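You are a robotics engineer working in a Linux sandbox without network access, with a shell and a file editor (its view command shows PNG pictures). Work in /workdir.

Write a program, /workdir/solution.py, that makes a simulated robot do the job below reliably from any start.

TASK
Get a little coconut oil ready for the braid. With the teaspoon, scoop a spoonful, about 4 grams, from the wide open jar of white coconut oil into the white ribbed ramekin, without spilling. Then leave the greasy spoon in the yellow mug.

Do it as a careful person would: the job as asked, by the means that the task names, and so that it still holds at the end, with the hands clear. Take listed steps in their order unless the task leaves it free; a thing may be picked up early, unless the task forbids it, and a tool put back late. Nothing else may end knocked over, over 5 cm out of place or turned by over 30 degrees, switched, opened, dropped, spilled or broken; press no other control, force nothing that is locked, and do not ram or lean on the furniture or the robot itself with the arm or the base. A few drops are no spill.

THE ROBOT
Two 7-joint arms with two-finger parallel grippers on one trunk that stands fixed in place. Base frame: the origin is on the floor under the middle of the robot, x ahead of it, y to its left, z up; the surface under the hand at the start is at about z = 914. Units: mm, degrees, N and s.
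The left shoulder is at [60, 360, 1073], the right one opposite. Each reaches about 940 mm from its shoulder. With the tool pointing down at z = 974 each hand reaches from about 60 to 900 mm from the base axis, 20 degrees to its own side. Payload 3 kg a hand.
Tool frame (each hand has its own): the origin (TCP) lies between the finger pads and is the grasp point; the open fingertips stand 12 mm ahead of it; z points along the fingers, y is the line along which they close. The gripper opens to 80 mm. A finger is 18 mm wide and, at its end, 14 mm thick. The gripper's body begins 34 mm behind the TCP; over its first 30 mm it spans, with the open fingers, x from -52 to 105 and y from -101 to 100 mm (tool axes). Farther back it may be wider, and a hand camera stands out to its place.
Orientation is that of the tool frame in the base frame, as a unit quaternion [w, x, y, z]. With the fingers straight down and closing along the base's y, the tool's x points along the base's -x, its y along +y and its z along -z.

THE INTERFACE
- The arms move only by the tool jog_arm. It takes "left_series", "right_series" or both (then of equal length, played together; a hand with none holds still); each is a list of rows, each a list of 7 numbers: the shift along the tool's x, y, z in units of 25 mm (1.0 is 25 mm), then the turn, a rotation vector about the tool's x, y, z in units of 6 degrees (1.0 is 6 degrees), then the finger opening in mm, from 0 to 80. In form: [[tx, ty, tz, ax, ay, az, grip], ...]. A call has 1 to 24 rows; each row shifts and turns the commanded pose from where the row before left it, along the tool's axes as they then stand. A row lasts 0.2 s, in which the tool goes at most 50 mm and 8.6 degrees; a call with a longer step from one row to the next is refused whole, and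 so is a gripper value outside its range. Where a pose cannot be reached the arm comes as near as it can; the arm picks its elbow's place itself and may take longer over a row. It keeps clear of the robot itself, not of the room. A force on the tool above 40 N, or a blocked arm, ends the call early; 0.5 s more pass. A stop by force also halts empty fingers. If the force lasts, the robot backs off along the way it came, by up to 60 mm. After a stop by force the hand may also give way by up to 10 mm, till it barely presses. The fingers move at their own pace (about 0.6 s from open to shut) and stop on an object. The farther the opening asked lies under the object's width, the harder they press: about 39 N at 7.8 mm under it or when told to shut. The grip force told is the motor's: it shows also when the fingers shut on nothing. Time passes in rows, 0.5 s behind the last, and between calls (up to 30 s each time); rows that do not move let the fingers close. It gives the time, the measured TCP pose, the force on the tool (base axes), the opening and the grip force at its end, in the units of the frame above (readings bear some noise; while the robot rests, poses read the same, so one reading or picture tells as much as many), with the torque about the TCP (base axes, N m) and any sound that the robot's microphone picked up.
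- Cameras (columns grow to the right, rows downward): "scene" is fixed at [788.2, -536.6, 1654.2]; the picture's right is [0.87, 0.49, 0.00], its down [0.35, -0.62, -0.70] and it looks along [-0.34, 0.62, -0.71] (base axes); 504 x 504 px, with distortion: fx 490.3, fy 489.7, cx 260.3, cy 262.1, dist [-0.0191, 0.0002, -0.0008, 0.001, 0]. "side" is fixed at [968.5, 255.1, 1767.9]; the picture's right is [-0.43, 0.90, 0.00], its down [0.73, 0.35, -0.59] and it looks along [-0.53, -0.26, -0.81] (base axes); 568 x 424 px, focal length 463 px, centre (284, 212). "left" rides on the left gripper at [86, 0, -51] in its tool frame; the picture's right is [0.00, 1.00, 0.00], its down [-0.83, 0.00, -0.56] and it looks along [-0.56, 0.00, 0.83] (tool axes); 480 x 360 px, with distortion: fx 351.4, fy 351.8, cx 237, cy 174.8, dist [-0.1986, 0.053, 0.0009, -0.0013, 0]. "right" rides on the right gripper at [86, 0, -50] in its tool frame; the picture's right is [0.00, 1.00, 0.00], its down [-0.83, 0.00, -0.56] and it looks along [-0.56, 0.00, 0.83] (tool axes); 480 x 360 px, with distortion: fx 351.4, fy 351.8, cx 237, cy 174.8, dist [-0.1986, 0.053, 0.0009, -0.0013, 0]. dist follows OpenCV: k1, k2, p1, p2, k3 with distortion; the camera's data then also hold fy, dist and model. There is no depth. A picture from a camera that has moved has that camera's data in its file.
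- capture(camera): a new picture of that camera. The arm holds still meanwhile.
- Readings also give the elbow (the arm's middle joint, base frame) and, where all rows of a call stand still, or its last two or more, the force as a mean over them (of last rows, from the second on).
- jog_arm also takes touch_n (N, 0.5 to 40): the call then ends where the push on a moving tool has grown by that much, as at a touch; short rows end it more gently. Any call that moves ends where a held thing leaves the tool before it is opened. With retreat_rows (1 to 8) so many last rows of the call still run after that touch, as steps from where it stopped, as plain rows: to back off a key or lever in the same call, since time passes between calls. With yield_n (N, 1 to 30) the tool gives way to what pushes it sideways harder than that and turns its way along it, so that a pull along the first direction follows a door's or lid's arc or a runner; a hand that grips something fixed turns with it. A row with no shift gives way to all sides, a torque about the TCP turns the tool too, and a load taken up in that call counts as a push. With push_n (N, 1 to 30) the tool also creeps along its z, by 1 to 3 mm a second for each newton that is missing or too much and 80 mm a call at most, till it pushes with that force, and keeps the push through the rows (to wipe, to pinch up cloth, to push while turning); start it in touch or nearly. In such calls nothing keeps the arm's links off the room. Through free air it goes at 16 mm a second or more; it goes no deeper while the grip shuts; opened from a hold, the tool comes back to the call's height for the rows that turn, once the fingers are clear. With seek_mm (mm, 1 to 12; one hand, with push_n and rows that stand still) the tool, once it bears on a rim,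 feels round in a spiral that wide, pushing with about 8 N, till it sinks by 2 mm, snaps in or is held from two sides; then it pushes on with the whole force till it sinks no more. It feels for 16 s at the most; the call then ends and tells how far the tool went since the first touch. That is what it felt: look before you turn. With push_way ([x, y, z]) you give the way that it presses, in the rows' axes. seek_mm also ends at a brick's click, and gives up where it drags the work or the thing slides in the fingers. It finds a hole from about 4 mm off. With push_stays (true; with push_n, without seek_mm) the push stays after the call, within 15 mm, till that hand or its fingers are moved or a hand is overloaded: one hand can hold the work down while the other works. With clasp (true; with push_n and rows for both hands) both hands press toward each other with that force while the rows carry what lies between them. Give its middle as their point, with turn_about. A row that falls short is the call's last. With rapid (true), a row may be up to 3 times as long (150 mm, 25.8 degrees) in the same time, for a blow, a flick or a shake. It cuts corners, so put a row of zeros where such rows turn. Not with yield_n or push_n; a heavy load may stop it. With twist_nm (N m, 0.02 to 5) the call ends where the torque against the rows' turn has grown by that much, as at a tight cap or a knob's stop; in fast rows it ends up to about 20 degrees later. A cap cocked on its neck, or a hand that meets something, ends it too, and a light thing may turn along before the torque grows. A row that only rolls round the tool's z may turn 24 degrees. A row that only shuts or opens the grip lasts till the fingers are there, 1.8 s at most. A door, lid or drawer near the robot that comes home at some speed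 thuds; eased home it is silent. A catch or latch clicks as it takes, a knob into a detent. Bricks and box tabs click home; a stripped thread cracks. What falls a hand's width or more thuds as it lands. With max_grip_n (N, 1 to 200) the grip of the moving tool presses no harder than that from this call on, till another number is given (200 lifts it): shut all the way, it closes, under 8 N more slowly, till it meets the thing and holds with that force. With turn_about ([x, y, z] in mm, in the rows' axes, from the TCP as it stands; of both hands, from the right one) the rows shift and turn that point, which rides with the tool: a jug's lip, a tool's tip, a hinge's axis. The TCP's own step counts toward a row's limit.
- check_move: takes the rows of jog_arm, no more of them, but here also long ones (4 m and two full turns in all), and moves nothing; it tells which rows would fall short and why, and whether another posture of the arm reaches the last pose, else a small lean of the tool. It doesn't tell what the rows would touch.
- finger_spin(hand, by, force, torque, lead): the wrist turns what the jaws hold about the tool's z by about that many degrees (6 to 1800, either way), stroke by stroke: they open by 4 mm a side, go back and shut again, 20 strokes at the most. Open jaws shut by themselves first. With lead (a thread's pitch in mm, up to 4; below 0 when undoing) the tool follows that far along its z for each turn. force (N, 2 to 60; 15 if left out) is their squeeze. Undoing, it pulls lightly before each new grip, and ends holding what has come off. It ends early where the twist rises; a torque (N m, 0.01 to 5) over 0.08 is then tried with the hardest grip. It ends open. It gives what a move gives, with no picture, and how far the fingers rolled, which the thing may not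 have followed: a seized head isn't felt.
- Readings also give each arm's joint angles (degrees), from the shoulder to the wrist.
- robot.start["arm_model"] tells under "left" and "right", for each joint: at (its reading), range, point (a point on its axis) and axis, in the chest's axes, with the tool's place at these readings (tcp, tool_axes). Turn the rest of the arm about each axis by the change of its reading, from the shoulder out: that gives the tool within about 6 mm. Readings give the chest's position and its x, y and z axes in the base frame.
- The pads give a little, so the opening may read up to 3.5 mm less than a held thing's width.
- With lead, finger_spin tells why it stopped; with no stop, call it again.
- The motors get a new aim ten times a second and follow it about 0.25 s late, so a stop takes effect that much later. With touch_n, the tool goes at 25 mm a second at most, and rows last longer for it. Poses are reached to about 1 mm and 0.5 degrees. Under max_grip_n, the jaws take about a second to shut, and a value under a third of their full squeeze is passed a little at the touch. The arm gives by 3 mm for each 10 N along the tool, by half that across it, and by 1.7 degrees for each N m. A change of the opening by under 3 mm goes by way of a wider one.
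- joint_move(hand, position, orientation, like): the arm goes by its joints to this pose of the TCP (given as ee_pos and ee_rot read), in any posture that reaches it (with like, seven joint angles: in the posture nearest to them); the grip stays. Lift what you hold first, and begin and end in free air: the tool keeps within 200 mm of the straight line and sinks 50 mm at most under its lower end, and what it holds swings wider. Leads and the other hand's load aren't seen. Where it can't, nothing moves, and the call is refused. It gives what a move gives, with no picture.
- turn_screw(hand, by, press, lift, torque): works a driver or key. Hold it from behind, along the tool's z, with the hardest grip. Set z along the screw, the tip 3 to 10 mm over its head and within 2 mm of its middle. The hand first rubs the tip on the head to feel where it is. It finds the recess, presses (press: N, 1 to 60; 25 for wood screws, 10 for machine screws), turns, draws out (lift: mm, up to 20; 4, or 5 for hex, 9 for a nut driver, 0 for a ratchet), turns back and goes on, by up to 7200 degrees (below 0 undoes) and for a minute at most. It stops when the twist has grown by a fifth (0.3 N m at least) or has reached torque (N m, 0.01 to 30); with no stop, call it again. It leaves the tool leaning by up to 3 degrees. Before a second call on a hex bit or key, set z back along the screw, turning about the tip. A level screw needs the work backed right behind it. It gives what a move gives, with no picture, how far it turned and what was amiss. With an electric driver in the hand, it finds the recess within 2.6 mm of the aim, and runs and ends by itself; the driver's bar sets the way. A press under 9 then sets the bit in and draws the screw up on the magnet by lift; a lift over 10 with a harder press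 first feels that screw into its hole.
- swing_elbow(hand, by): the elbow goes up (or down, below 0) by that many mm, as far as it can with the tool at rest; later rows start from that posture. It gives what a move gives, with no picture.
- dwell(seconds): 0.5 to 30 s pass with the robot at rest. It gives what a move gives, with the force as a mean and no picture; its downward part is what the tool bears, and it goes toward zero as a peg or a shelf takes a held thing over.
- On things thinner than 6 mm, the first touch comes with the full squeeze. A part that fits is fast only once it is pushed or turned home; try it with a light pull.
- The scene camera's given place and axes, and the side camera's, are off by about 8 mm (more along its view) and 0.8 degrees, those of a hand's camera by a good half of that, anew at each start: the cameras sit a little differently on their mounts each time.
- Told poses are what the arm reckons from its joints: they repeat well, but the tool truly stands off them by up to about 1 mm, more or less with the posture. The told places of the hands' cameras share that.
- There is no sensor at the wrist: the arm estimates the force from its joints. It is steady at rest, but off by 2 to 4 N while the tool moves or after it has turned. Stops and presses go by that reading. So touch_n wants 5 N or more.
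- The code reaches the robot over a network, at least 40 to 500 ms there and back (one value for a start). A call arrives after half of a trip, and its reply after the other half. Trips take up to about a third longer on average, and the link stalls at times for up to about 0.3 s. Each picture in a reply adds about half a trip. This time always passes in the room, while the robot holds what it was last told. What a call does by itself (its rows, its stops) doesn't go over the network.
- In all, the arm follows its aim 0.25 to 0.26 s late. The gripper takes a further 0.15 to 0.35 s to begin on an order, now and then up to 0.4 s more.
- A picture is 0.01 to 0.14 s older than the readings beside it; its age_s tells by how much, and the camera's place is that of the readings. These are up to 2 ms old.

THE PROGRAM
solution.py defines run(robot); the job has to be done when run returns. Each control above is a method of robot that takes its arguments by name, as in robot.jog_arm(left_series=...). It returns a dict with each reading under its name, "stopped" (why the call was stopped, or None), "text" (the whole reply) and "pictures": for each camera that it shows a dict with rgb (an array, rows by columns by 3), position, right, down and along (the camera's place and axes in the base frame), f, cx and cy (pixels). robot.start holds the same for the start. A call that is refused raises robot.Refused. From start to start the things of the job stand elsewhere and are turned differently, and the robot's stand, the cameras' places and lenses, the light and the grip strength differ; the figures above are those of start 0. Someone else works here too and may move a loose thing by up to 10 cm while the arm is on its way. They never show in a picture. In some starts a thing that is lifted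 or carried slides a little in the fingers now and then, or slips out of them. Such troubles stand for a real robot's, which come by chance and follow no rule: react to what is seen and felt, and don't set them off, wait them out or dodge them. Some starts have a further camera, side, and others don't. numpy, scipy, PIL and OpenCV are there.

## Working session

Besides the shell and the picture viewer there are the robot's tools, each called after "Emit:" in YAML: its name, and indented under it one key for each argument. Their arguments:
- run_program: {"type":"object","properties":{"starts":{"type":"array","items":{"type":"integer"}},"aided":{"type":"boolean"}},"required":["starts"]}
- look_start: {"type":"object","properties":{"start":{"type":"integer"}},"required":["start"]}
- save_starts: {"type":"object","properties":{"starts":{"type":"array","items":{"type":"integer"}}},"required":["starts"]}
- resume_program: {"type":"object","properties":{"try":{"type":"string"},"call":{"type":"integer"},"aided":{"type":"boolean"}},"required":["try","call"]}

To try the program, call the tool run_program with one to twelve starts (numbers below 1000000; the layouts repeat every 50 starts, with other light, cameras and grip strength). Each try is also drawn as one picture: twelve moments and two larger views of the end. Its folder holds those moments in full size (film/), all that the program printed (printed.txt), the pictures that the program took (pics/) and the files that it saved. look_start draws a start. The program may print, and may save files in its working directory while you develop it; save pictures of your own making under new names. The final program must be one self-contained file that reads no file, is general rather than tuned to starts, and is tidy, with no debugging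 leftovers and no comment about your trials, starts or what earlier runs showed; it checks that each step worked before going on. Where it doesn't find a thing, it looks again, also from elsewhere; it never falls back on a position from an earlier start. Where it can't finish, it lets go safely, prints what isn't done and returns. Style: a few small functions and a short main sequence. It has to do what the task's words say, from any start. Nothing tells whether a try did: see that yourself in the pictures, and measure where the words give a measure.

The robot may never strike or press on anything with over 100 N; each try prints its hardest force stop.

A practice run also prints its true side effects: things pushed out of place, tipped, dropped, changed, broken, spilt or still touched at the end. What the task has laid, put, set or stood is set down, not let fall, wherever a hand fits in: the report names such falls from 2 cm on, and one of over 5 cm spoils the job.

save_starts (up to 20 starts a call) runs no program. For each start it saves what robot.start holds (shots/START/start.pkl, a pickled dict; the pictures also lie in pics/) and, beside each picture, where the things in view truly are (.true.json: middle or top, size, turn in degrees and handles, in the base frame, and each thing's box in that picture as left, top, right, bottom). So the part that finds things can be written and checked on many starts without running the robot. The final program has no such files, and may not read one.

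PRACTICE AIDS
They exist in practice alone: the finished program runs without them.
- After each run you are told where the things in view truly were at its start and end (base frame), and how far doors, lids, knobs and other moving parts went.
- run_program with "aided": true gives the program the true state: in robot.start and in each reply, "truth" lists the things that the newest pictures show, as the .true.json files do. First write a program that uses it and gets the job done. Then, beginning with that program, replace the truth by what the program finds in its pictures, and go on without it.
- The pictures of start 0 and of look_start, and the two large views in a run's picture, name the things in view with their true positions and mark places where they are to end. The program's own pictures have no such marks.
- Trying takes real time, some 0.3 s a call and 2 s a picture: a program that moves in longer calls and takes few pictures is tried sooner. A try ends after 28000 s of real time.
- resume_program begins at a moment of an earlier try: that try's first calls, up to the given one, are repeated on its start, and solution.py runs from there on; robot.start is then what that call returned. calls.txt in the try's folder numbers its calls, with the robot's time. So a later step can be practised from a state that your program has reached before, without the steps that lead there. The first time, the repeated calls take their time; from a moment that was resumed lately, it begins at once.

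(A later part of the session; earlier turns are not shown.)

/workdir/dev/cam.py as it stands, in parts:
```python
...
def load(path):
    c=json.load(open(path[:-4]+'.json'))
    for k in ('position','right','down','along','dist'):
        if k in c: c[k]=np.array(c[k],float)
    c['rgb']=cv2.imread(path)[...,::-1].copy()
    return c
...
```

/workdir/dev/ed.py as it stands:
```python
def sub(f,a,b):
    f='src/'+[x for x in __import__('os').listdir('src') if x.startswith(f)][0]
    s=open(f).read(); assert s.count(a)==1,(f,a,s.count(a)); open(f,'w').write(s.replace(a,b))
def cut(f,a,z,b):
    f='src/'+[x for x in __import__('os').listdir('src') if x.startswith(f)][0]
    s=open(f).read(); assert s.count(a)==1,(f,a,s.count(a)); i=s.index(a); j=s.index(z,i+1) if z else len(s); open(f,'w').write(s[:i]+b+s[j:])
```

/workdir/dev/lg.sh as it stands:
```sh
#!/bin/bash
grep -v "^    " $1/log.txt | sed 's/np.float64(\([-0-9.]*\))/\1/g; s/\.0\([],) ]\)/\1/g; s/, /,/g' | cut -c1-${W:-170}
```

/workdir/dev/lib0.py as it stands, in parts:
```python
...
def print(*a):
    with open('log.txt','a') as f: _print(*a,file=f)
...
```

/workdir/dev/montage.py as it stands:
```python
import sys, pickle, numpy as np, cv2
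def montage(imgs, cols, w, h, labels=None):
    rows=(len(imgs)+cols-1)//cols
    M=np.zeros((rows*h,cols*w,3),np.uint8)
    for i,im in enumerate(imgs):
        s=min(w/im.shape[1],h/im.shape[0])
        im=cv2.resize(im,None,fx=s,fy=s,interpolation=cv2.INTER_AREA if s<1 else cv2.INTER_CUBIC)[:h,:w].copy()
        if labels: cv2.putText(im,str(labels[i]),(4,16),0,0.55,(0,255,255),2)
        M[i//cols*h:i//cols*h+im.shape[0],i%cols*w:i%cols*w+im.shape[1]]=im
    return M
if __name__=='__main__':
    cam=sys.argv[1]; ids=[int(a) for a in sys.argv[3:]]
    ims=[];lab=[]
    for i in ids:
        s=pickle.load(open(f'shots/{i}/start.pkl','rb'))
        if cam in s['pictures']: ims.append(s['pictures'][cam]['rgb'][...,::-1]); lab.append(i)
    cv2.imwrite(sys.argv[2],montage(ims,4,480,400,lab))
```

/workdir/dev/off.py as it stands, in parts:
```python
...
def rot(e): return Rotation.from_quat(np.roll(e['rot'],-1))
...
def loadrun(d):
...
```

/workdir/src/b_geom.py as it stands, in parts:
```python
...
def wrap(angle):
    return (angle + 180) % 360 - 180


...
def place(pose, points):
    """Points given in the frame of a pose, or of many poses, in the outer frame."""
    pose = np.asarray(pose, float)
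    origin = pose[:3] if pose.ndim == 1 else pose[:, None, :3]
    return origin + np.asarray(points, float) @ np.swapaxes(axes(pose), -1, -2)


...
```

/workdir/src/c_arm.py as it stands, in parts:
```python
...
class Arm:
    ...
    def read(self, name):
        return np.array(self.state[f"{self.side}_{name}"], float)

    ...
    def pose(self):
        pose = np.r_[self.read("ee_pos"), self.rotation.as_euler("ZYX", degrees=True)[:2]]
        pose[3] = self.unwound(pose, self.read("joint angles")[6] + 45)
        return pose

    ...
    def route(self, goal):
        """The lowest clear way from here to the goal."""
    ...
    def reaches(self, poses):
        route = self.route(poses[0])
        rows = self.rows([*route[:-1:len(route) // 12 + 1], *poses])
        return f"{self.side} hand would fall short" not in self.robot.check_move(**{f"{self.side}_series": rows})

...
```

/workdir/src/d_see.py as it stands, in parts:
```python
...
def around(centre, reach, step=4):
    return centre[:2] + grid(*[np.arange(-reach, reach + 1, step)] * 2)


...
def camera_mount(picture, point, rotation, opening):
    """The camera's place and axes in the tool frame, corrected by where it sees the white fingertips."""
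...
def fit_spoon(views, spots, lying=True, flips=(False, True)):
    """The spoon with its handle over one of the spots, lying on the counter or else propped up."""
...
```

Emit:
run_program:
  starts: [0,3,7,10,12,8]
  aided: true

```text
start 0: the program crashed; ended at 90 s after 50 calls; force stops 0; side effects: none; picture: runs/021_start0/film.png
truly, at the start (base frame, mm): teaspoon middle [614.0, 263.0, 921.0], turned -166.0 degrees; coconut oil jar middle [437.0, -127.0, 954.0], turned 156.0 degrees; oil dish middle [645.0, -184.0, 937.0], turned 72.0 degrees; mug middle [769.0, -40.0, 961.0], turned -62.0 degrees; pizza key middle [503.0, -398.0, 1092.0], slid to -0.0 (shut 0.0, open 2.0); popcorn key middle [545.0, -398.0, 1092.0], slid to -0.0 (shut 0.0, open 2.0); plate key middle [524.0, -398.0, 1078.0], slid to -0.0 (shut 0.0, open 2.0); drink key middle [545.0, -398.0, 1078.0], slid to -0.0 (shut 0.0, open 2.0); melt key middle [502.0, -398.0, 1064.0], slid to -0.0 (shut 0.0, open 2.0); soften key middle [524.0, -398.0, 1064.0], slid to -0.0 (shut 0.0, open 2.0); one minute key middle [502.0, -398.0, 1050.0], slid to -0.0 (shut 0.0, open 2.0); reheat key middle [545.0, -398.0, 1064.0], slid to -0.0 (shut 0.0, open 2.0); thirty second key middle [524.0, -398.0, 1050.0], slid to -0.0 (shut 0.0, open 2.0); ten second key middle [545.0, -398.0, 1050.0], slid to -0.0 (shut 0.0, open 2.0); three key middle [502.0, -398.0, 1030.0], slid to -0.0 (shut 0.0, open 2.0); two key middle [523.0, -398.0, 1030.0], slid to -0.0 (shut 0.0, open 2.0)
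truly, at the end (base frame, mm): teaspoon middle [595.0, 179.0, 921.0], turned 178.0 degrees; coconut oil jar middle [437.0, -127.0, 954.0], turned 156.0 degrees; oil dish middle [645.0, -184.0, 937.0], turned 72.0 degrees; mug middle [769.0, -40.0, 961.0], turned -62.0 degrees; pizza key middle [503.0, -398.0, 1092.0], slid to -0.0 (shut 0.0, open 2.0); top kitchen chest drawer middle [644.0, 154.0, 784.0], slid to 0.0 (shut 0.0, open 455.0); popcorn key middle [545.0, -398.0, 1092.0], slid to -0.0 (shut 0.0, open 2.0); drink key middle [545.0, -398.0, 1078.0], slid to -0.0 (shut 0.0, open 2.0); oil brush middle [920.0, 165.0, 918.0], turned -177.0 degrees; stop key middle [544.0, -398.0, 985.0], slid to -0.0 (shut 0.0, open 2.0); door release button middle [523.0, -396.0, 956.0], slid to -0.0 (shut 0.0, open 5.0); second kitchen chest drawer middle [644.0, 154.0, 640.0], slid to 0.0 (shut 0.0, open 455.0); microwave middle [709.0, -569.0, 1049.0], turned 180.0 degrees
truly, parts that move: pizza key slides from 0 (shut) to 2 (open) mm: -0 at the start, -0 to -0 on the way, -0 at the end; popcorn key slides from 0 (shut) to 2 (open) mm: -0 at the start, -0 to -0 on the way, -0 at the end; plate key slides from 0 (shut) to 2 (open) mm: -0 at the start, -0 to -0 on the way, -0 at the end; drink key slides from 0 (shut) to 2 (open) mm: -0 at the start, -0 to -0 on the way, -0 at the end; melt key slides from 0 (shut) to 2 (open) mm: -0 at the start, -0 to -0 on the way, -0 at the end; soften key slides from 0 (shut) to 2 (open) mm: -0 at the start, -0 to -0 on the way, -0 at the end; one minute key slides from 0 (shut) to 2 (open) mm: -0 at the start, -0 to -0 on the way, -0 at the end; reheat key slides from 0 (shut) to 2 (open) mm: -0 at the start, -0 to -0 on the way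, -0 at the end
^^^
  File "solution.py", line 262, in follow
    free = self.play(self.rows(in_steps([self.pose, *poses], step, turn)), **limits)
  File "solution.py", line 255, in play
    raise SpoonLost
<run_path>.SpoonLost

During handling of the above exception, another exception occurred:

Traceback (most recent call last):
  File "solution.py", line 791, in run
    try: _run(Spy(robot))
         ~~~~^^^^^^^^^^^^
  File "solution.py", line 707, in run
    cook.with_spoon(serve_oil)
    ~~~~~~~~~~~~~~~^^^^^^^^^^^
  File "solution.py", line 653, in with_spoon
    self.find_spoon(self.arm.pose)
    ~~~~~~~~~~~~~~~^^^^^^^^^^^^^^^
  File "solution.py", line 769, in g
    try: return f(*a,**k)
                ~^^^^^^^^
  File "solution.py", line 543, in find_spoon
    views.append(arm.look_at([*near[:2], COUNTER + 30], 300, (heading - 15, heading, heading + 15)))
                 ~~~~~~~~~~~^^^^^^^^^^^^^^^^^^^^^^^^^^^^^^^^^^^^^^^^^^^^^^^^^^^^^^^^^^^^^^^^^^^^^^^
  File "solution.py", line 281, in look_at
    self.approach([(2 * slant, [gaze(target, distance, heading, slant)], None)
    ~~~~~~~~~~~~~^^^^^^^^^^^^^^^^^^^^^^^^^^^^^^^^^^^^^^^^^^^^^^^^^^^^^^^^^^^^^
  File "solution.py", line 274, in approach
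    poses, label = self.choose(options)
                   ~~~~~~~~~~~^^^^^^^^^
  File "solution.py", line 785, in _c
    r=_choose(a,o)
  File "solution.py", line 246, in choose
    if np.isfinite(cost) and self.reaches([*self.route(poses[0]), *poses[1:]]):
                             ~~~~~~~~~~~~^^^^^^^^^^^^^^^^^^^^^^^^^^^^^^^^^^^^^
  File "solution.py", line 226, in reaches
    return f"{self.side} hand would fall short" not in self.robot.check_move(**{f"{self.side}_series": rows})
                                                       ~~~~~~~~~~~~~~~~~~~~~^^^^^^^^^^^^^^^^^^^^^^^^^^^^^^^^^
  File "solution.py", line 737, in call
    r=getattr(s._r,name)(**kw); s._note(r); s.n+=1
Refused: the rows must be a list of 1 to 24 entries

start 3: the program crashed; ended at 80 s after 39 calls; force stops 0; side effects: none; picture: runs/021_start3/film.png
truly, at the start (base frame, mm): teaspoon middle [636.0, 366.0, 921.0], turned -32.0 degrees; coconut oil jar middle [729.0, -105.0, 954.0], turned 101.0 degrees; oil dish middle [592.0, -136.0, 937.0], turned 75.0 degrees; mug middle [771.0, -292.0, 961.0], turned 50.0 degrees; pizza key middle [553.0, -398.0, 1092.0], slid to -0.0 (shut 0.0, open 2.0); potato key middle [574.0, -398.0, 1092.0], slid to -0.0 (shut 0.0, open 2.0); popcorn key middle [595.0, -398.0, 1092.0], slid to -0.0 (shut 0.0, open 2.0); veg key middle [553.0, -398.0, 1078.0], slid to -0.0 (shut 0.0, open 2.0); plate key middle [574.0, -398.0, 1078.0], slid to -0.0 (shut 0.0, open 2.0); drink key middle [595.0, -398.0, 1078.0], slid to -0.0 (shut 0.0, open 2.0); melt key middle [552.0, -398.0, 1064.0], slid to -0.0 (shut 0.0, open 2.0); soften key middle [574.0, -398.0, 1064.0], slid to -0.0 (shut 0.0, open 2.0); reheat key middle [595.0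, -398.0, 1064.0], slid to -0.0 (shut 0.0, open 2.0); one minute key middle [552.0, -398.0, 1050.0], slid to -0.0 (shut 0.0, open 2.0); thirty second key middle [574.0, -398.0, 1050.0], slid to -0.0 (shut 0.0, open 2.0); ten second key middle [595.0, -398.0, 1050.0], slid to -0.0 (shut 0.0, open 2.0)
truly, at the end (base frame, mm): teaspoon middle [611.0, 259.0, 921.0], turned -27.0 degrees; coconut oil jar middle [729.0, -105.0, 954.0], turned 101.0 degrees; oil dish middle [592.0, -136.0, 937.0], turned 75.0 degrees; mug middle [771.0, -292.0, 961.0], turned 50.0 degrees; pizza key middle [553.0, -398.0, 1092.0], slid to -0.0 (shut 0.0, open 2.0); veg key middle [553.0, -398.0, 1078.0], slid to -0.0 (shut 0.0, open 2.0); potato key middle [574.0, -398.0, 1092.0], slid to -0.0 (shut 0.0, open 2.0); plate key middle [574.0, -398.0, 1078.0], slid to -0.0 (shut 0.0, open 2.0); popcorn key middle [595.0, -398.0, 1092.0], slid to -0.0 (shut 0.0, open 2.0); soften key middle [574.0, -398.0, 1064.0], slid to -0.0 (shut 0.0, open 2.0); drink key middle [595.0, -398.0, 1078.0], slid to -0.0 (shut 0.0, open 2.0); reheat key middle [595.0, -398.0, 1064.0], slid to -0.0 (shut 0.0, open 2.0); ten second key middle [595.0, -398.0, 1050.0], slid to -0.0 (shut 0.0, open 2.0); start key middle [552.0, -398.0, 985.0], slid to -0.0 (shut 0.0, open 2.0); stop key middle [594.0, -398.0, 985.0], slid to -0.0 (shut 0.0, open 2.0); harbour picture middle [463.0, -787.0, 1355.0], turned 180.0 degrees
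truly, parts that move: pizza key slides from 0 (shut) to 2 (open) mm: -0 at the start, -0 to -0 on the way, -0 at the end; potato key slides from 0 (shut) to 2 (open) mm: -0 at the start, -0 to -0 on the way, -0 at the end; popcorn key slides from 0 (shut) to 2 (open) mm: -0 at the start, -0 to -0 on the way, -0 at the end; veg key slides from 0 (shut) to 2 (open) mm: -0 at the start, -0 to -0 on the way, -0 at the end; plate key slides from 0 (shut) to 2 (open) mm: -0 at the start, -0 to -0 on the way, -0 at the end; drink key slides from 0 (shut) to 2 (open) mm: -0 at the start, -0 to -0 on the way, -0 at the end; melt key slides from 0 (shut) to 2 (open) mm: -0 at the start, -0 to -0 on the way, -0 at the end; soften key slides from 0 (shut) to 2 (open) mm: -0 at the start, -0 to -0 on the way, -0 at the end
Traceback (most recent call last):
  File "solution.py", line 791, in run
    try: _run(Spy(robot))
         ~~~~^^^^^^^^^^^^
  File "solution.py", line 707, in run
    cook.with_spoon(serve_oil)
    ~~~~~~~~~~~~~~~^^^^^^^^^^^
  File "solution.py", line 650, in with_spoon
    self.take_spoon()
    ~~~~~~~~~~~~~~~^^
  File "solution.py", line 638, in take_spoon
    if self.grasp(arm, options[arm]):
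       ~~~~~~~~~~^^^^^^^^^^^^^^^^^^^
  File "solution.py", line 769, in g
    try: return f(*a,**k)
                ~^^^^^^^^
  File "solution.py", line 600, in grasp
    (_, hand), hold = arm.approach(options)
                      ~~~~~~~~~~~~^^^^^^^^^
  File "solution.py", line 274, in approach
    poses, label = self.choose(options)
                   ~~~~~~~~~~~^^^^^^^^^
  File "solution.py", line 785, in _c
    r=_choose(a,o)
  File "solution.py", line 246, in choose
    if np.isfinite(cost) and self.reaches([*self.route(poses[0]), *poses[1:]]):
                             ~~~~~~~~~~~~^^^^^^^^^^^^^^^^^^^^^^^^^^^^^^^^^^^^^
  File "solution.py", line 226, in reaches
    return f"{self.side} hand would fall short" not in self.robot.check_move(**{f"{self.side}_series": rows})
                                                       ~~~~~~~~~~~~~~~~~~~~~^^^^^^^^^^^^^^^^^^^^^^^^^^^^^^^^^
  File "solution.py", line 737, in call
    r=getattr(s._r,name)(**kw); s._note(r); s.n+=1
Refused: the rows must be a list of 1 to 24 entries

start 7: the program ran to its end; ended at 124 s after 84 calls; force stops 0; side effects: spoon is still touched; picture: runs/021_start7/film.png
truly, at the start (base frame, mm): teaspoon middle [536.0, 225.0, 921.0], turned 34.0 degrees; coconut oil jar middle [647.0, -116.0, 954.0], turned 96.0 degrees; oil dish middle [685.0, 39.0, 937.0], turned -123.0 degrees; mug middle [630.0, -256.0, 961.0], turned 101.0 degrees; popcorn key middle [545.0, -348.0, 1092.0], slid to -0.0 (shut 0.0, open 2.0); potato key middle [524.0, -348.0, 1092.0], slid to -0.0 (shut 0.0, open 2.0); pizza key middle [503.0, -348.0, 1092.0], slid to -0.0 (shut 0.0, open 2.0); drink key middle [545.0, -348.0, 1078.0], slid to -0.0 (shut 0.0, open 2.0); plate key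 middle [524.0, -348.0, 1078.0], slid to -0.0 (shut 0.0, open 2.0); veg key middle [503.0, -348.0, 1078.0], slid to -0.0 (shut 0.0, open 2.0); reheat key middle [545.0, -348.0, 1064.0], slid to -0.0 (shut 0.0, open 2.0); soften key middle [524.0, -348.0, 1064.0], slid to -0.0 (shut 0.0, open 2.0); melt key middle [502.0, -348.0, 1064.0], slid to -0.0 (shut 0.0, open 2.0); ten second key middle [545.0, -348.0, 1050.0], slid to -0.0 (shut 0.0, open 2.0); thirty second key middle [524.0, -348.0, 1050.0], slid to -0.0 (shut 0.0, open 2.0); one minute key middle [502.0, -348.0, 1050.0], slid to -0.0 (shut 0.0, open 2.0)
truly, at the end (base frame, mm): teaspoon middle [321.0, -401.0, 1281.0], turned -169.0 degrees; coconut oil jar middle [647.0, -116.0, 954.0], turned 96.0 degrees; oil dish middle [685.0, 39.0, 937.0], turned -123.0 degrees; mug middle [630.0, -256.0, 961.0], turned 101.0 degrees; pizza key middle [503.0, -348.0, 1092.0], slid to -0.0 (shut 0.0, open 2.0); veg key middle [503.0, -348.0, 1078.0], slid to -0.0 (shut 0.0, open 2.0); potato key middle [524.0, -348.0, 1092.0], slid to -0.0 (shut 0.0, open 2.0); melt key middle [502.0, -348.0, 1064.0], slid to -0.0 (shut 0.0, open 2.0); plate key middle [524.0, -348.0, 1078.0], slid to -0.0 (shut 0.0, open 2.0); popcorn key middle [545.0, -348.0, 1092.0], slid to -0.0 (shut 0.0, open 2.0); one minute key middle [502.0, -348.0, 1050.0], slid to -0.0 (shut 0.0, open 2.0); soften key middle [524.0, -348.0, 1064.0], slid to -0.0 (shut 0.0, open 2.0); drink key middle [545.0, -348.0, 1078.0], slid to -0.0 (shut 0.0, open 2.0); thirty second key middle [524.0, -348.0, 1050.0], slid to -0.0 (shut 0.0, open 2.0); reheat key middle [545.0, -348.0, 1064.0], slid to -0.0 (shut 0.0, open 2.0); ten second key middle [545.0,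 -348.0, 1050.0], slid to -0.0 (shut 0.0, open 2.0)
truly, parts that move: popcorn key slides from 0 (shut) to 2 (open) mm: -0 at the start, -0 to -0 on the way, -0 at the end; potato key slides from 0 (shut) to 2 (open) mm: -0 at the start, -0 to -0 on the way, -0 at the end; pizza key slides from 0 (shut) to 2 (open) mm: -0 at the start, -0 to -0 on the way, -0 at the end; drink key slides from 0 (shut) to 2 (open) mm: -0 at the start, -0 to -0 on the way, -0 at the end; plate key slides from 0 (shut) to 2 (open) mm: -0 at the start, -0 to -0 on the way, -0 at the end; veg key slides from 0 (shut) to 2 (open) mm: -0 at the start, -0 to -0 on the way, -0 at the end; reheat key slides from 0 (shut) to 2 (open) mm: -0 at the start, -0 to -0 on the way, -0 at the end; soften key slides from 0 (shut) to 2 (open) mm: -0 at the start, -0 to -0 on the way, -0 at the end
Not done: the jar is not to be seen.

start 10: the program ran to its end; ended at 190 s after 109 calls; force stops 0; side effects: none; picture: runs/021_start10/film.png
truly, at the start (base frame, mm): teaspoon middle [503.0, 282.0, 921.0], turned 169.0 degrees; coconut oil jar middle [581.0, -67.0, 954.0], turned -12.0 degrees; oil dish middle [745.0, -94.0, 937.0], turned 87.0 degrees; mug middle [561.0, -190.0, 961.0], turned 165.0 degrees; pizza key middle [503.0, -398.0, 1092.0], slid to -0.0 (shut 0.0, open 2.0); potato key middle [524.0, -398.0, 1092.0], slid to -0.0 (shut 0.0, open 2.0); popcorn key middle [545.0, -398.0, 1092.0], slid to -0.0 (shut 0.0, open 2.0); veg key middle [503.0, -398.0, 1078.0], slid to -0.0 (shut 0.0, open 2.0); plate key middle [524.0, -398.0, 1078.0], slid to -0.0 (shut 0.0, open 2.0); drink key middle [545.0, -398.0, 1078.0], slid to -0.0 (shut 0.0, open 2.0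); melt key middle [502.0, -398.0, 1064.0], slid to -0.0 (shut 0.0, open 2.0); soften key middle [524.0, -398.0, 1064.0], slid to -0.0 (shut 0.0, open 2.0); reheat key middle [545.0, -398.0, 1064.0], slid to -0.0 (shut 0.0, open 2.0); one minute key middle [502.0, -398.0, 1050.0], slid to -0.0 (shut 0.0, open 2.0); thirty second key middle [524.0, -398.0, 1050.0], slid to -0.0 (shut 0.0, open 2.0); ten second key middle [545.0, -398.0, 1050.0], slid to -0.0 (shut 0.0, open 2.0)
truly, at the end (base frame, mm): teaspoon middle [589.0, -204.0, 981.0], turned 140.0 degrees; coconut oil jar middle [581.0, -67.0, 954.0], turned -12.0 degrees; oil dish middle [745.0, -94.0, 937.0], turned 87.0 degrees; mug middle [561.0, -190.0, 961.0], turned 165.0 degrees; pizza key middle [503.0, -398.0, 1092.0], slid to -0.0 (shut 0.0, open 2.0); veg key middle [503.0, -398.0, 1078.0], slid to -0.0 (shut 0.0, open 2.0); potato key middle [524.0, -398.0, 1092.0], slid to -0.0 (shut 0.0, open 2.0); melt key middle [502.0, -398.0, 1064.0], slid to -0.0 (shut 0.0, open 2.0); popcorn key middle [545.0, -398.0, 1092.0], slid to -0.0 (shut 0.0, open 2.0); soften key middle [524.0, -398.0, 1064.0], slid to -0.0 (shut 0.0, open 2.0); drink key middle [545.0, -398.0, 1078.0], slid to -0.0 (shut 0.0, open 2.0); reheat key middle [545.0, -398.0, 1064.0], slid to -0.0 (shut 0.0, open 2.0); ten second key middle [545.0, -398.0, 1050.0], slid to -0.0 (shut 0.0, open 2.0); start key middle [502.0, -398.0, 985.0], slid to -0.0 (shut 0.0, open 2.0); stop key middle [544.0, -398.0, 985.0], slid to -0.0 (shut 0.0, open 2.0); door release button middle [523.0, -396.0, 956.0], slid to -0.0 (shut 0.0, open 5.0)
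truly, parts that move: pizza key slides from 0 (shut) to 2 (open) mm: -0 at the start, -0 to -0 on the way, -0 at the end; potato key slides from 0 (shut) to 2 (open) mm: -0 at the start, -0 to -0 on the way, -0 at the end; popcorn key slides from 0 (shut) to 2 (open) mm: -0 at the start, -0 to -0 on the way, -0 at the end; veg key slides from 0 (shut) to 2 (open) mm: -0 at the start, -0 to -0 on the way, -0 at the end; plate key slides from 0 (shut) to 2 (open) mm: -0 at the start, -0 to -0 on the way, -0 at the end; drink key slides from 0 (shut) to 2 (open) mm: -0 at the start, -0 to -0 on the way, -0 at the end; melt key slides from 0 (shut) to 2 (open) mm: -0 at the start, -0 to -0 on the way, -0 at the end; soften key slides from 0 (shut) to 2 (open) mm: -0 at the start, -0 to -0 on the way, -0 at the end

start 12: the program crashed; ended at 67 s after 41 calls; force stops 0; side effects: spoon is still touched; picture: runs/021_start12/film.png
truly, at the start (base frame, mm): teaspoon middle [654.0, 305.0, 921.0], turned 103.0 degrees; coconut oil jar middle [744.0, 7.0, 954.0], turned -4.0 degrees; oil dish middle [573.0, -152.0, 937.0], turned -82.0 degrees; mug middle [768.0, -123.0, 961.0], turned 8.0 degrees; popcorn key middle [545.0, -398.0, 1092.0], slid to -0.0 (shut 0.0, open 2.0); potato key middle [524.0, -398.0, 1092.0], slid to -0.0 (shut 0.0, open 2.0); drink key middle [545.0, -398.0, 1078.0], slid to -0.0 (shut 0.0, open 2.0); pizza key middle [503.0, -398.0, 1092.0], slid to -0.0 (shut 0.0, open 2.0); plate key middle [524.0, -398.0, 1078.0], slid to -0.0 (shut 0.0, open 2.0); reheat key middle [545.0, -398.0, 1064.0], slid to -0.0 (shut 0.0, open 2.0); veg key middle [503.0, -398.0, 1078.0], slid to -0.0 (shut 0.0, open 2.0); soften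 key middle [524.0, -398.0, 1064.0], slid to -0.0 (shut 0.0, open 2.0); ten second key middle [545.0, -398.0, 1050.0], slid to -0.0 (shut 0.0, open 2.0); melt key middle [502.0, -398.0, 1064.0], slid to -0.0 (shut 0.0, open 2.0); thirty second key middle [524.0, -398.0, 1050.0], slid to -0.0 (shut 0.0, open 2.0); one minute key middle [502.0, -398.0, 1050.0], slid to -0.0 (shut 0.0, open 2.0)
truly, at the end (base frame, mm): teaspoon middle [601.0, 119.0, 942.0], turned 116.0 degrees; coconut oil jar middle [744.0, 7.0, 954.0], turned -4.0 degrees; oil dish middle [573.0, -152.0, 937.0], turned -82.0 degrees; mug middle [768.0, -123.0, 961.0], turned 8.0 degrees; oil brush middle [920.0, 165.0, 918.0], turned -177.0 degrees; coconut oil lump middle [945.0, 275.0, 930.0]; melting dish middle [945.0, 275.0, 929.0], turned 180.0 degrees; coconut oil lid middle [860.0, 400.0, 920.0], turned 180.0 degrees
truly, parts that move: popcorn key slides from 0 (shut) to 2 (open) mm: -0 at the start, -0 to -0 on the way, -0 at the end; potato key slides from 0 (shut) to 2 (open) mm: -0 at the start, -0 to -0 on the way, -0 at the end; drink key slides from 0 (shut) to 2 (open) mm: -0 at the start, -0 to -0 on the way, -0 at the end; pizza key slides from 0 (shut) to 2 (open) mm: -0 at the start, -0 to -0 on the way, -0 at the end; plate key slides from 0 (shut) to 2 (open) mm: -0 at the start, -0 to -0 on the way, -0 at the end; reheat key slides from 0 (shut) to 2 (open) mm: -0 at the start, -0 to -0 on the way, -0 at the end; veg key slides from 0 (shut) to 2 (open) mm: -0 at the start, -0 to -0 on the way, -0 at the end; soften key slides from 0 (shut) to 2 (open) mm: -0 at the start, -0 to -0 on the way, -0 at the end
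Traceback (most recent call last):
  File "solution.py", line 791, in run
    try: _run(Spy(robot))
         ~~~~^^^^^^^^^^^^
  File "solution.py", line 707, in run
    cook.with_spoon(serve_oil)
    ~~~~~~~~~~~~~~~^^^^^^^^^^^
  File "solution.py", line 651, in with_spoon
    return step(self)
  File "solution.py", line 769, in g
    try: return f(*a,**k)
                ~^^^^^^^^
  File "solution.py", line 683, in serve_oil
    poses = cook.begin_stroke(JAR, SCOOP)
  File "solution.py", line 666, in begin_stroke
    self.locate(vessel)
    ~~~~~~~~~~~^^^^^^^^
  File "solution.py", line 769, in g
    try: return f(*a,**k)
                ~^^^^^^^^
  File "solution.py", line 527, in locate
    view = self.arm.look_at([*known, vessel.top], 160 if match > 0.3 else 320)
  File "solution.py", line 281, in look_at
    self.approach([(2 * slant, [gaze(target, distance, heading, slant)], None)
    ~~~~~~~~~~~~~^^^^^^^^^^^^^^^^^^^^^^^^^^^^^^^^^^^^^^^^^^^^^^^^^^^^^^^^^^^^^
  File "solution.py", line 274, in approach
    poses, label = self.choose(options)
                   ~~~~~~~~~~~^^^^^^^^^
  File "solution.py", line 785, in _c
    r=_choose(a,o)
  File "solution.py", line 246, in choose
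    if np.isfinite(cost) and self.reaches([*self.route(poses[0]), *poses[1:]]):
                             ~~~~~~~~~~~~^^^^^^^^^^^^^^^^^^^^^^^^^^^^^^^^^^^^^
  File "solution.py", line 226, in reaches
    return f"{self.side} hand would fall short" not in self.robot.check_move(**{f"{self.side}_series": rows})
                                                       ~~~~~~~~~~~~~~~~~~~~~^^^^^^^^^^^^^^^^^^^^^^^^^^^^^^^^^
  File "solution.py", line 737, in call
    r=getattr(s._r,name)(**kw); s._note(r); s.n+=1
Refused: the rows must be a list of 1 to 24 entries

start 8: the program ran to its end; ended at 167 s after 90 calls; force stops 0; side effects: none; picture: runs/021_start8/film.png
truly, at the start (base frame, mm): teaspoon middle [565.0, 269.0, 921.0], turned -121.0 degrees; coconut oil jar middle [502.0, -60.0, 954.0], turned -118.0 degrees; oil dish middle [702.0, -106.0, 937.0], turned 112.0 degrees; mug middle [705.0, -251.0, 961.0], turned 0.0 degrees; pizza key middle [553.0, -448.0, 1092.0], slid to -0.0 (shut 0.0, open 2.0); potato key middle [574.0, -448.0, 1092.0], slid to -0.0 (shut 0.0, open 2.0); veg key middle [553.0, -448.0, 1078.0], slid to -0.0 (shut 0.0, open 2.0); popcorn key middle [595.0, -448.0, 1092.0], slid to -0.0 (shut 0.0, open 2.0); plate key middle [574.0, -448.0, 1078.0], slid to -0.0 (shut 0.0, open 2.0); melt key middle [553.0, -448.0, 1064.0], slid to -0.0 (shut 0.0, open 2.0); drink key middle [595.0, -448.0, 1078.0], slid to -0.0 (shut 0.0, open 2.0); soften key middle [574.0, -448.0, 1064.0], slid to -0.0 (shut 0.0, open 2.0); one minute key middle [553.0, -448.0, 1050.0], slid to -0.0 (shut 0.0, open 2.0); reheat key middle [595.0, -448.0, 1064.0], slid to -0.0 (shut 0.0, open 2.0); thirty second key middle [574.0, -448.0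, 1050.0], slid to -0.0 (shut 0.0, open 2.0); ten second key middle [595.0, -448.0, 1050.0], slid to -0.0 (shut 0.0, open 2.0)
truly, at the end (base frame, mm): teaspoon middle [547.0, 40.0, 921.0], turned -179.0 degrees; coconut oil jar middle [502.0, -60.0, 954.0], turned -118.0 degrees; oil dish middle [702.0, -106.0, 937.0], turned 112.0 degrees; mug middle [705.0, -251.0, 961.0], turned 0.0 degrees; pizza key middle [553.0, -448.0, 1092.0], slid to -0.0 (shut 0.0, open 2.0); veg key middle [553.0, -448.0, 1078.0], slid to -0.0 (shut 0.0, open 2.0); potato key middle [574.0, -448.0, 1092.0], slid to -0.0 (shut 0.0, open 2.0); melt key middle [553.0, -448.0, 1064.0], slid to -0.0 (shut 0.0, open 2.0); popcorn key middle [595.0, -448.0, 1092.0], slid to -0.0 (shut 0.0, open 2.0); door release button middle [574.0, -446.0, 956.0], slid to -0.0 (shut 0.0, open 5.0)
truly, parts that move: pizza key slides from 0 (shut) to 2 (open) mm: -0 at the start, -0 to -0 on the way, -0 at the end; potato key slides from 0 (shut) to 2 (open) mm: -0 at the start, -0 to -0 on the way, -0 at the end; veg key slides from 0 (shut) to 2 (open) mm: -0 at the start, -0 to -0 on the way, -0 at the end; popcorn key slides from 0 (shut) to 2 (open) mm: -0 at the start, -0 to -0 on the way, -0 at the end; plate key slides from 0 (shut) to 2 (open) mm: -0 at the start, -0 to -0 on the way, -0 at the end; melt key slides from 0 (shut) to 2 (open) mm: -0 at the start, -0 to -0 on the way, -0 at the end; drink key slides from 0 (shut) to 2 (open) mm: -0 at the start, -0 to -0 on the way, -0 at the end; soften key slides from 0 (shut) to 2 (open) mm: -0 at the start, -0 to -0 on the way, -0 at the end
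Not done: the left arm cannot reach its work.
```

```bash
cd /workdir && python - <<'E'
exec(open('dev/ed.py').read())
sub('c','self.reaches([*self.route(poses[0]), *poses[1:]])','self.reaches(poses)')
E
dev/lg.sh runs/021_start7 | tail -22 | cut -c1-130; echo; dev/lg.sh runs/021_start8 | grep -v "^ spoon.*False,True.*tilt 0"| tail -32; echo;  dev/lg.sh runs/021_start10 | grep -A3 "STOP"
```

```text
> grasp right [24] call 36
 chose right (-12,7.86,35,0,False) effort 32.54
 spoon (0.77,[537.8,130.1,914,0.3,0],False,True) mid [537.8,130.1,921] true [538,130,921] yaw 0 tilt 0
 spoon (0.91,[538.3,129.6,914,0,0],False,True) mid [538.3,129.6,921] true [538,130,921] yaw 0 tilt 0
> serve_oil call 44
> locate jar call 44
STOP 46 stopped in row 8 (right hand): the held thing left the tool; the commanded pose is now the measured one
> find_spoon [573,7.3,1023.6,344.1,-32.2] call 46
 spoon (0.73,[520.7,98.6,914,-1,0],False,True) mid [520.7,98.6,921] true [520,99,921] yaw 1 tilt 18
 spoon (0.64,[516.7,97.6,914,-2.5,0],False,True) mid [516.7,97.6,921] true [520,99,921] yaw 1 tilt 18
> grasp right [24] call 60
 chose right (-12,7.86,35,0,False) effort 33.43
 spoon (0.76,[519.2,98.6,914,-0.8,0],False,True) mid [519.2,98.6,921] true [520,99,921] yaw 1 tilt 18
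 spoon (0.76,[519.2,98.6,914,-0.3,0],False,True) mid [519.2,98.6,921] true [520,99,921] yaw 1 tilt 18
> serve_oil call 68
> locate jar call 68
 vessel jar [643.5,-119.8] match 0.1 err [-3.5,-3.8]
 vessel jar [568.3,-43.3] match 0.07 err [-78.7,72.7]
 vessel jar [568.5,-42] match 0.07 err [-78.5,74]
 vessel jar [568.5,-42.5] match 0.08 err [-78.5,73.5]
 vessel jar [568.7,-41.5] match 0.07 err [-78.3,74.5]
END 123.8 true [321,-401,1281] yaw -169 tilt 97

 spoon (0.55,[517.7,283.9,914,230.8,0],False,True) mid [517.7,283.9,921] true [513,280,921] yaw -124 tilt 18
> grasp left [24] call 18
 chose left (-12,7.86,35,0,False) effort 0.0
 spoon (0.84,[512.8,277.5,914,235.7,0],False,True) mid [512.8,277.5,921] true [513,280,921] yaw -124 tilt 18
 spoon (0.71,[512.4,279,914,235.5,0],False,True) mid [512.4,279,921] true [513,280,921] yaw -124 tilt 18
> lay_down right call 26
 chose left [540,40,914,180,0] effort 0.0
STOP 28 stopped in row 8 (left hand): the held thing left the tool; the commanded pose is now the measured one
> find_spoon [548.3,106.1,950.2,195.3,-34.7] call 28
 spoon (0.28,[525.2,220.5,914,219.8,0],False,True) mid [525.2,220.5,921] true [527,226,921] yaw -141 tilt 13
 spoon (0.39,[503.4,204.8,891.4,96.2,60],True,False) mid [502.8,210.8,894.9] true [527,226,921] yaw -141 tilt 13
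> grasp left [20] call 39
 chose left (-12,29.22,35,0,True) effort 21.38
STOP 43 stopped in row 5 (left hand): the force on the tool changed by as much as was asked; the commanded pose now li
> find_spoon [501.9,218.7,940,96.3,24.9] call 44
 spoon (0.33,[522.1,225.3,914,220.2,0],False,True) mid [522.1,225.3,921] true [527,225,921] yaw -138 tilt 18
 spoon (0.52,[522.2,222.1,893,222.5,1.7],True,False) mid [522.1,222,900] true [527,225,921] yaw -138 tilt 18
> grasp left [24] call 55
 chose left (-12,34.34,35,0,True) effort 0.0
> lay_down right call 61
 chose left [540,40,914,180,0] effort 0.0
> grasp left [24] call 66
 chose left (-12,9.18,35,0,True) effort 0.0
 spoon (0.8,[545,38.7,914,181.3,0],True,True) mid [545,38.7,921] true [547,40,921] yaw -179 tilt 0
 spoon (0.36,[561,39.3,914,355.5,0],True,True) mid [561,39.3,921] true [547,40,921] yaw -179 tilt 0
> find_spoon [562.3,39.3,950.9,181.4,-35.2] call 71
 spoon (0.44,[511.8,39.6,886.8,181.5,85],False,False) mid [504.9,39.4,887.4] true [547,40,921] yaw -179 tilt 0
 spoon (0.41,[684.8,-50.2,914,62.5,0],True,True) mid [684.8,-50.2,921] true [547,40,921] yaw -179 tilt 0
> grasp left [0] call 87
 chose left None effort False
 chose left None effort False
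END 167.4 true [547,40,921] yaw -179 tilt 0

STOP 22 stopped in row 5 (right hand): the held thing left the tool; the commanded pose is now the measured one
> find_spoon [548.1,155.8,950,330.4,-35.1] call 22
 spoon (0.74,[523.3,232.9,914,158.7,0],False,True) mid [523.3,232.9,921] true [524,232,921] yaw 159 tilt 5
 spoon (0.8,[521.8,230.7,914,158.5,0],False,True) mid [521.8,230.7,921] true [524,232,921] yaw 159 tilt 5
```

```bash
cd /workdir && cat > dev/dn.py <<'E'
import sys,cv2,pickle
sys.path.insert(0,'dev')
from montage import montage
cols=int(sys.argv[1]); sc=float(sys.argv[2]); ims=[];lab=[]
for a in sys.argv[3:]:
    d,r=a.split(':'); R=[[int(x) for x in p.split('-')] for p in r.split(',')]; d='runs/'+d.replace('_','_start')
    for e in pickle.load(open(d+'/data.pkl','rb')):
        if any(p[0]<=e['n']<=p[-1] for p in R): ims.append(e['pic']['rgb'][...,::-1]); lab.append(a.split(':')[0]+f" {e['n']} "+e['tag'])
cv2.imwrite('tmp/m.png',montage(ims,cols,int(480*sc),int(360*sc),lab))
E
grep -A8 "grasp right .24. call 60" runs/021_start7/log.txt | tail -3 | cut -c1-100;  grep -B2 "serve_oil call 68" runs/021_start7/log.txt | cut -c1-100; python dev/dn.py 4 0.75 021_7:63-74 021_8:32-39,71-87
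```

```text
    66 r 105.4 4 [503, 99, 931] [0, -35] w 24.0 F [-1, 0, 1] q [28, 22, 22, 118, -67, 36, -78]
    67 r 106.6 1 [503, 99, 931] [0, -35] w 5.5 F [-1, 0, 1] q [28, 22, 22, 118, -67, 36, -78]
    68 r 108.2 1 [503, 99, 951] [0, -35] w 5.5 F [0, -1, 0] q [27, 19, 23, 118, -64, 37, -81]
    67 r 106.6 1 [503, 99, 931] [0, -35] w 5.5 F [-1, 0, 1] q [28, 22, 22, 118, -67, 36, -78]
    68 r 108.2 1 [503, 99, 951] [0, -35] w 5.5 F [0, -1, 0] q [27, 19, 23, 118, -64, 37, -81]
> serve_oil call 68
```

View /workdir/tmp/m.png

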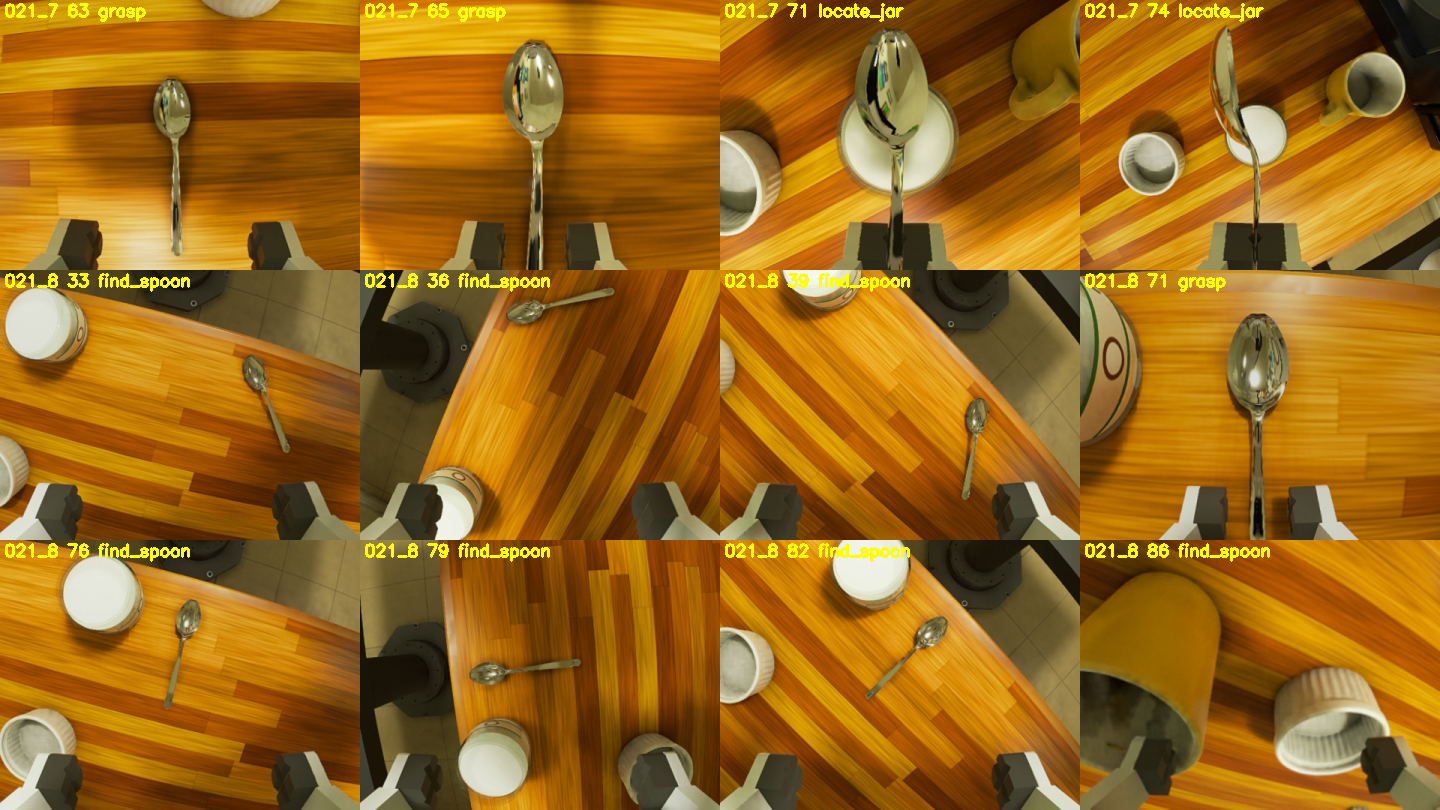

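```bash
cd /workdir && grep -A12 "serve_oil call 68" runs/021_start7/log.txt | grep "^   " | cut -c1-70; cat > dev/t16.py <<'E'
exec(open('dev/off.py').read())
D=loadrun(sys.argv[1])
for e in D:
    if e['tag']=='start':
        o,F=camera_mount(e['pic'],e['pos'],rot(e),e['width']); print(e['side'],'given',rot(e).inv().apply(e['pic']['position']-e['pos']),'fit',o,np.round(F[:,2],3),np.round(F[:,0],3))
    elif e['tag'] in('find_spoon','grasp','survey') and e['side']=='left':
        t=e['truth']['teaspoon']; s=fit_spoon([e['view']],around(np.array(t['centre']),80,3),flips=[False])
        print(e['n'],e['tag'],e['hand'],round(s.match,2),'err tool',rot(e).inv().apply(place(s.pose,[0,0,-7])-t['centre']),round(wrap(s.pose[3]-t['yaw']),1),'picpos',rot(e).inv().apply(e['pic']['position']-e['pos']), e['pic'].get('age_s'))
E
python dev/t16.py runs/021_start8
```

```text
    70 r 111.7 9 [618, -99, 1066] [-30, -29] w 5.5 F [-1, 0, 0] q [12,
    73 r 114.2 6 [630, -106, 1226] [-30, -29] w 1.8 F [-2, 0, 0] q [12
    76 r 115.6 1 [630, -107, 1228] [-30, -29] w 1.8 F [-1, 0, -1] q [1
    79 r 117.2 1 [630, -107, 1228] [-30, -29] w 1.8 F [-1, -1, -1] q [
    82 r 118.5 1 [630, -106, 1228] [-30, -29] w 1.8 F [-1, -1, -1] q [
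    84 r 123.8 20 [329, -398, 1298] [180, 0] w 1.8 F [-3, 2, 1] q [-15
left given [ 87.2  -0.6 -49.8] fit [ 88.5   0.2 -49.4] [-0.6  0.   0.8] [-0.  1. -0.]
right given [ 86.2   0.3 -50. ] fit [ 85.9  -4.9 -55.6] [-0.6  0.   0.8] [-0.  1. -0.]
3 survey [ 447.4  279.7 1300.5 -179.9  -17.1] 0.88 err tool [ 6.7 -3.1  2.1] 0.0 picpos [ 86.   -0.2 -49.6] 0.044
5 survey [ 549.3  280.6 1283.5  180.    -8.9] 0.88 err tool [ 5.9 -3.6  0.9] 0.7 picpos [ 87.2  -0.9 -48.7] 0.024
16 grasp [ 566.7  280.6 1030.4 -120.9  -35.1] 0.79 err tool [ 1.7 -1.5  1.2] 0.7 picpos [ 86.3  -0.4 -49.4] 0.028
18 grasp [ 573.8  281.1  949.1 -120.5  -35.1] 0.55 err tool [-4.8 -2.  -3.3] -5.0 picpos [ 87.    0.4 -49.7] 0.045
21 grasp [ 528.1  295.9 1030.3 -128.6  -34.8] 0.84 err tool [ 1.6 -1.3  1.1] -0.5 picpos [ 86.6   0.  -49.1] 0.044
23 grasp [ 521.9  291.1  950.  -124.6  -35.2] 0.7 err tool [ 0.8 -0.1  0.5] -0.5 picpos [ 86.3   0.2 -49.8] 0.041
33 find_spoon [ 570.9  112.2 1157.  -165.1  -29.1] 0.81 err tool [ 3.3 -4.   1.8] 1.5 picpos [ 86.5  -0.6 -49.4] 0.046
36 find_spoon [ 558.3   84.7 1157.8  114.9  -29. ] 0.87 err tool [ 3.8 -0.8  2.1] 1.2 picpos [ 85.5  -0.7 -50.3] 0.033
39 find_spoon [ 565.8  122.7 1157.7 -134.9  -29.1] 0.79 err tool [ 4.3 -4.8  2.4] 1.2 picpos [ 86.8  -0.1 -49.6] 0.046
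49 find_spoon [ 524.5  211.7 1157.3  164.8  -29. ] 0.87 err tool [ 4.1 -1.9  2.3] -1.7 picpos [ 86.3  -0.6 -49.7] 0.043
52 find_spoon [ 511.9  197.8 1157.1  114.8  -28.9] 0.92 err tool [ 4.1 -2.   2.3] -2.0 picpos [ 85.5  -1.2 -50.1] 0.032
55 find_spoon [ 518.7  235.6 1157.4 -134.4  -29.3] 0.88 err tool [ 3.5 -2.5  2. ] -1.8 picpos [ 86.6   0.5 -49.2] 0.029
69 grasp [ 556.7   39.8 1029.3  179.8  -35. ] 0.81 err tool [ 2.  -1.   1.4] -0.2 picpos [ 86.4  -0.7 -49.6] 0.023
71 grasp [ 562.3   39.3  950.9 -178.6  -35.2] 0.41 err tool [ 9.7 -0.9  6.8] 179.3 picpos [ 86.5  -0.6 -49.6] 0.049
76 find_spoon [ 585.4   44.8 1156.8 -165.1  -29. ] 0.79 err tool [ 3.1 -3.5  1.7] 0.3 picpos [ 86.6  -0.7 -49. ] 0.025
79 find_spoon [ 559.6   15.3 1157.8   84.3  -29.2] 0.86 err tool [ 3.9 -0.9  2.2] 1.2 picpos [ 85.4  -0.5 -50.3] 0.048
82 find_spoon [ 579.    57.3 1156.9 -134.5  -29.2] 0.78 err tool [ 3.6 -4.   2. ] -0.2 picpos [ 86.7   0.1 -49.5] 0.028
```

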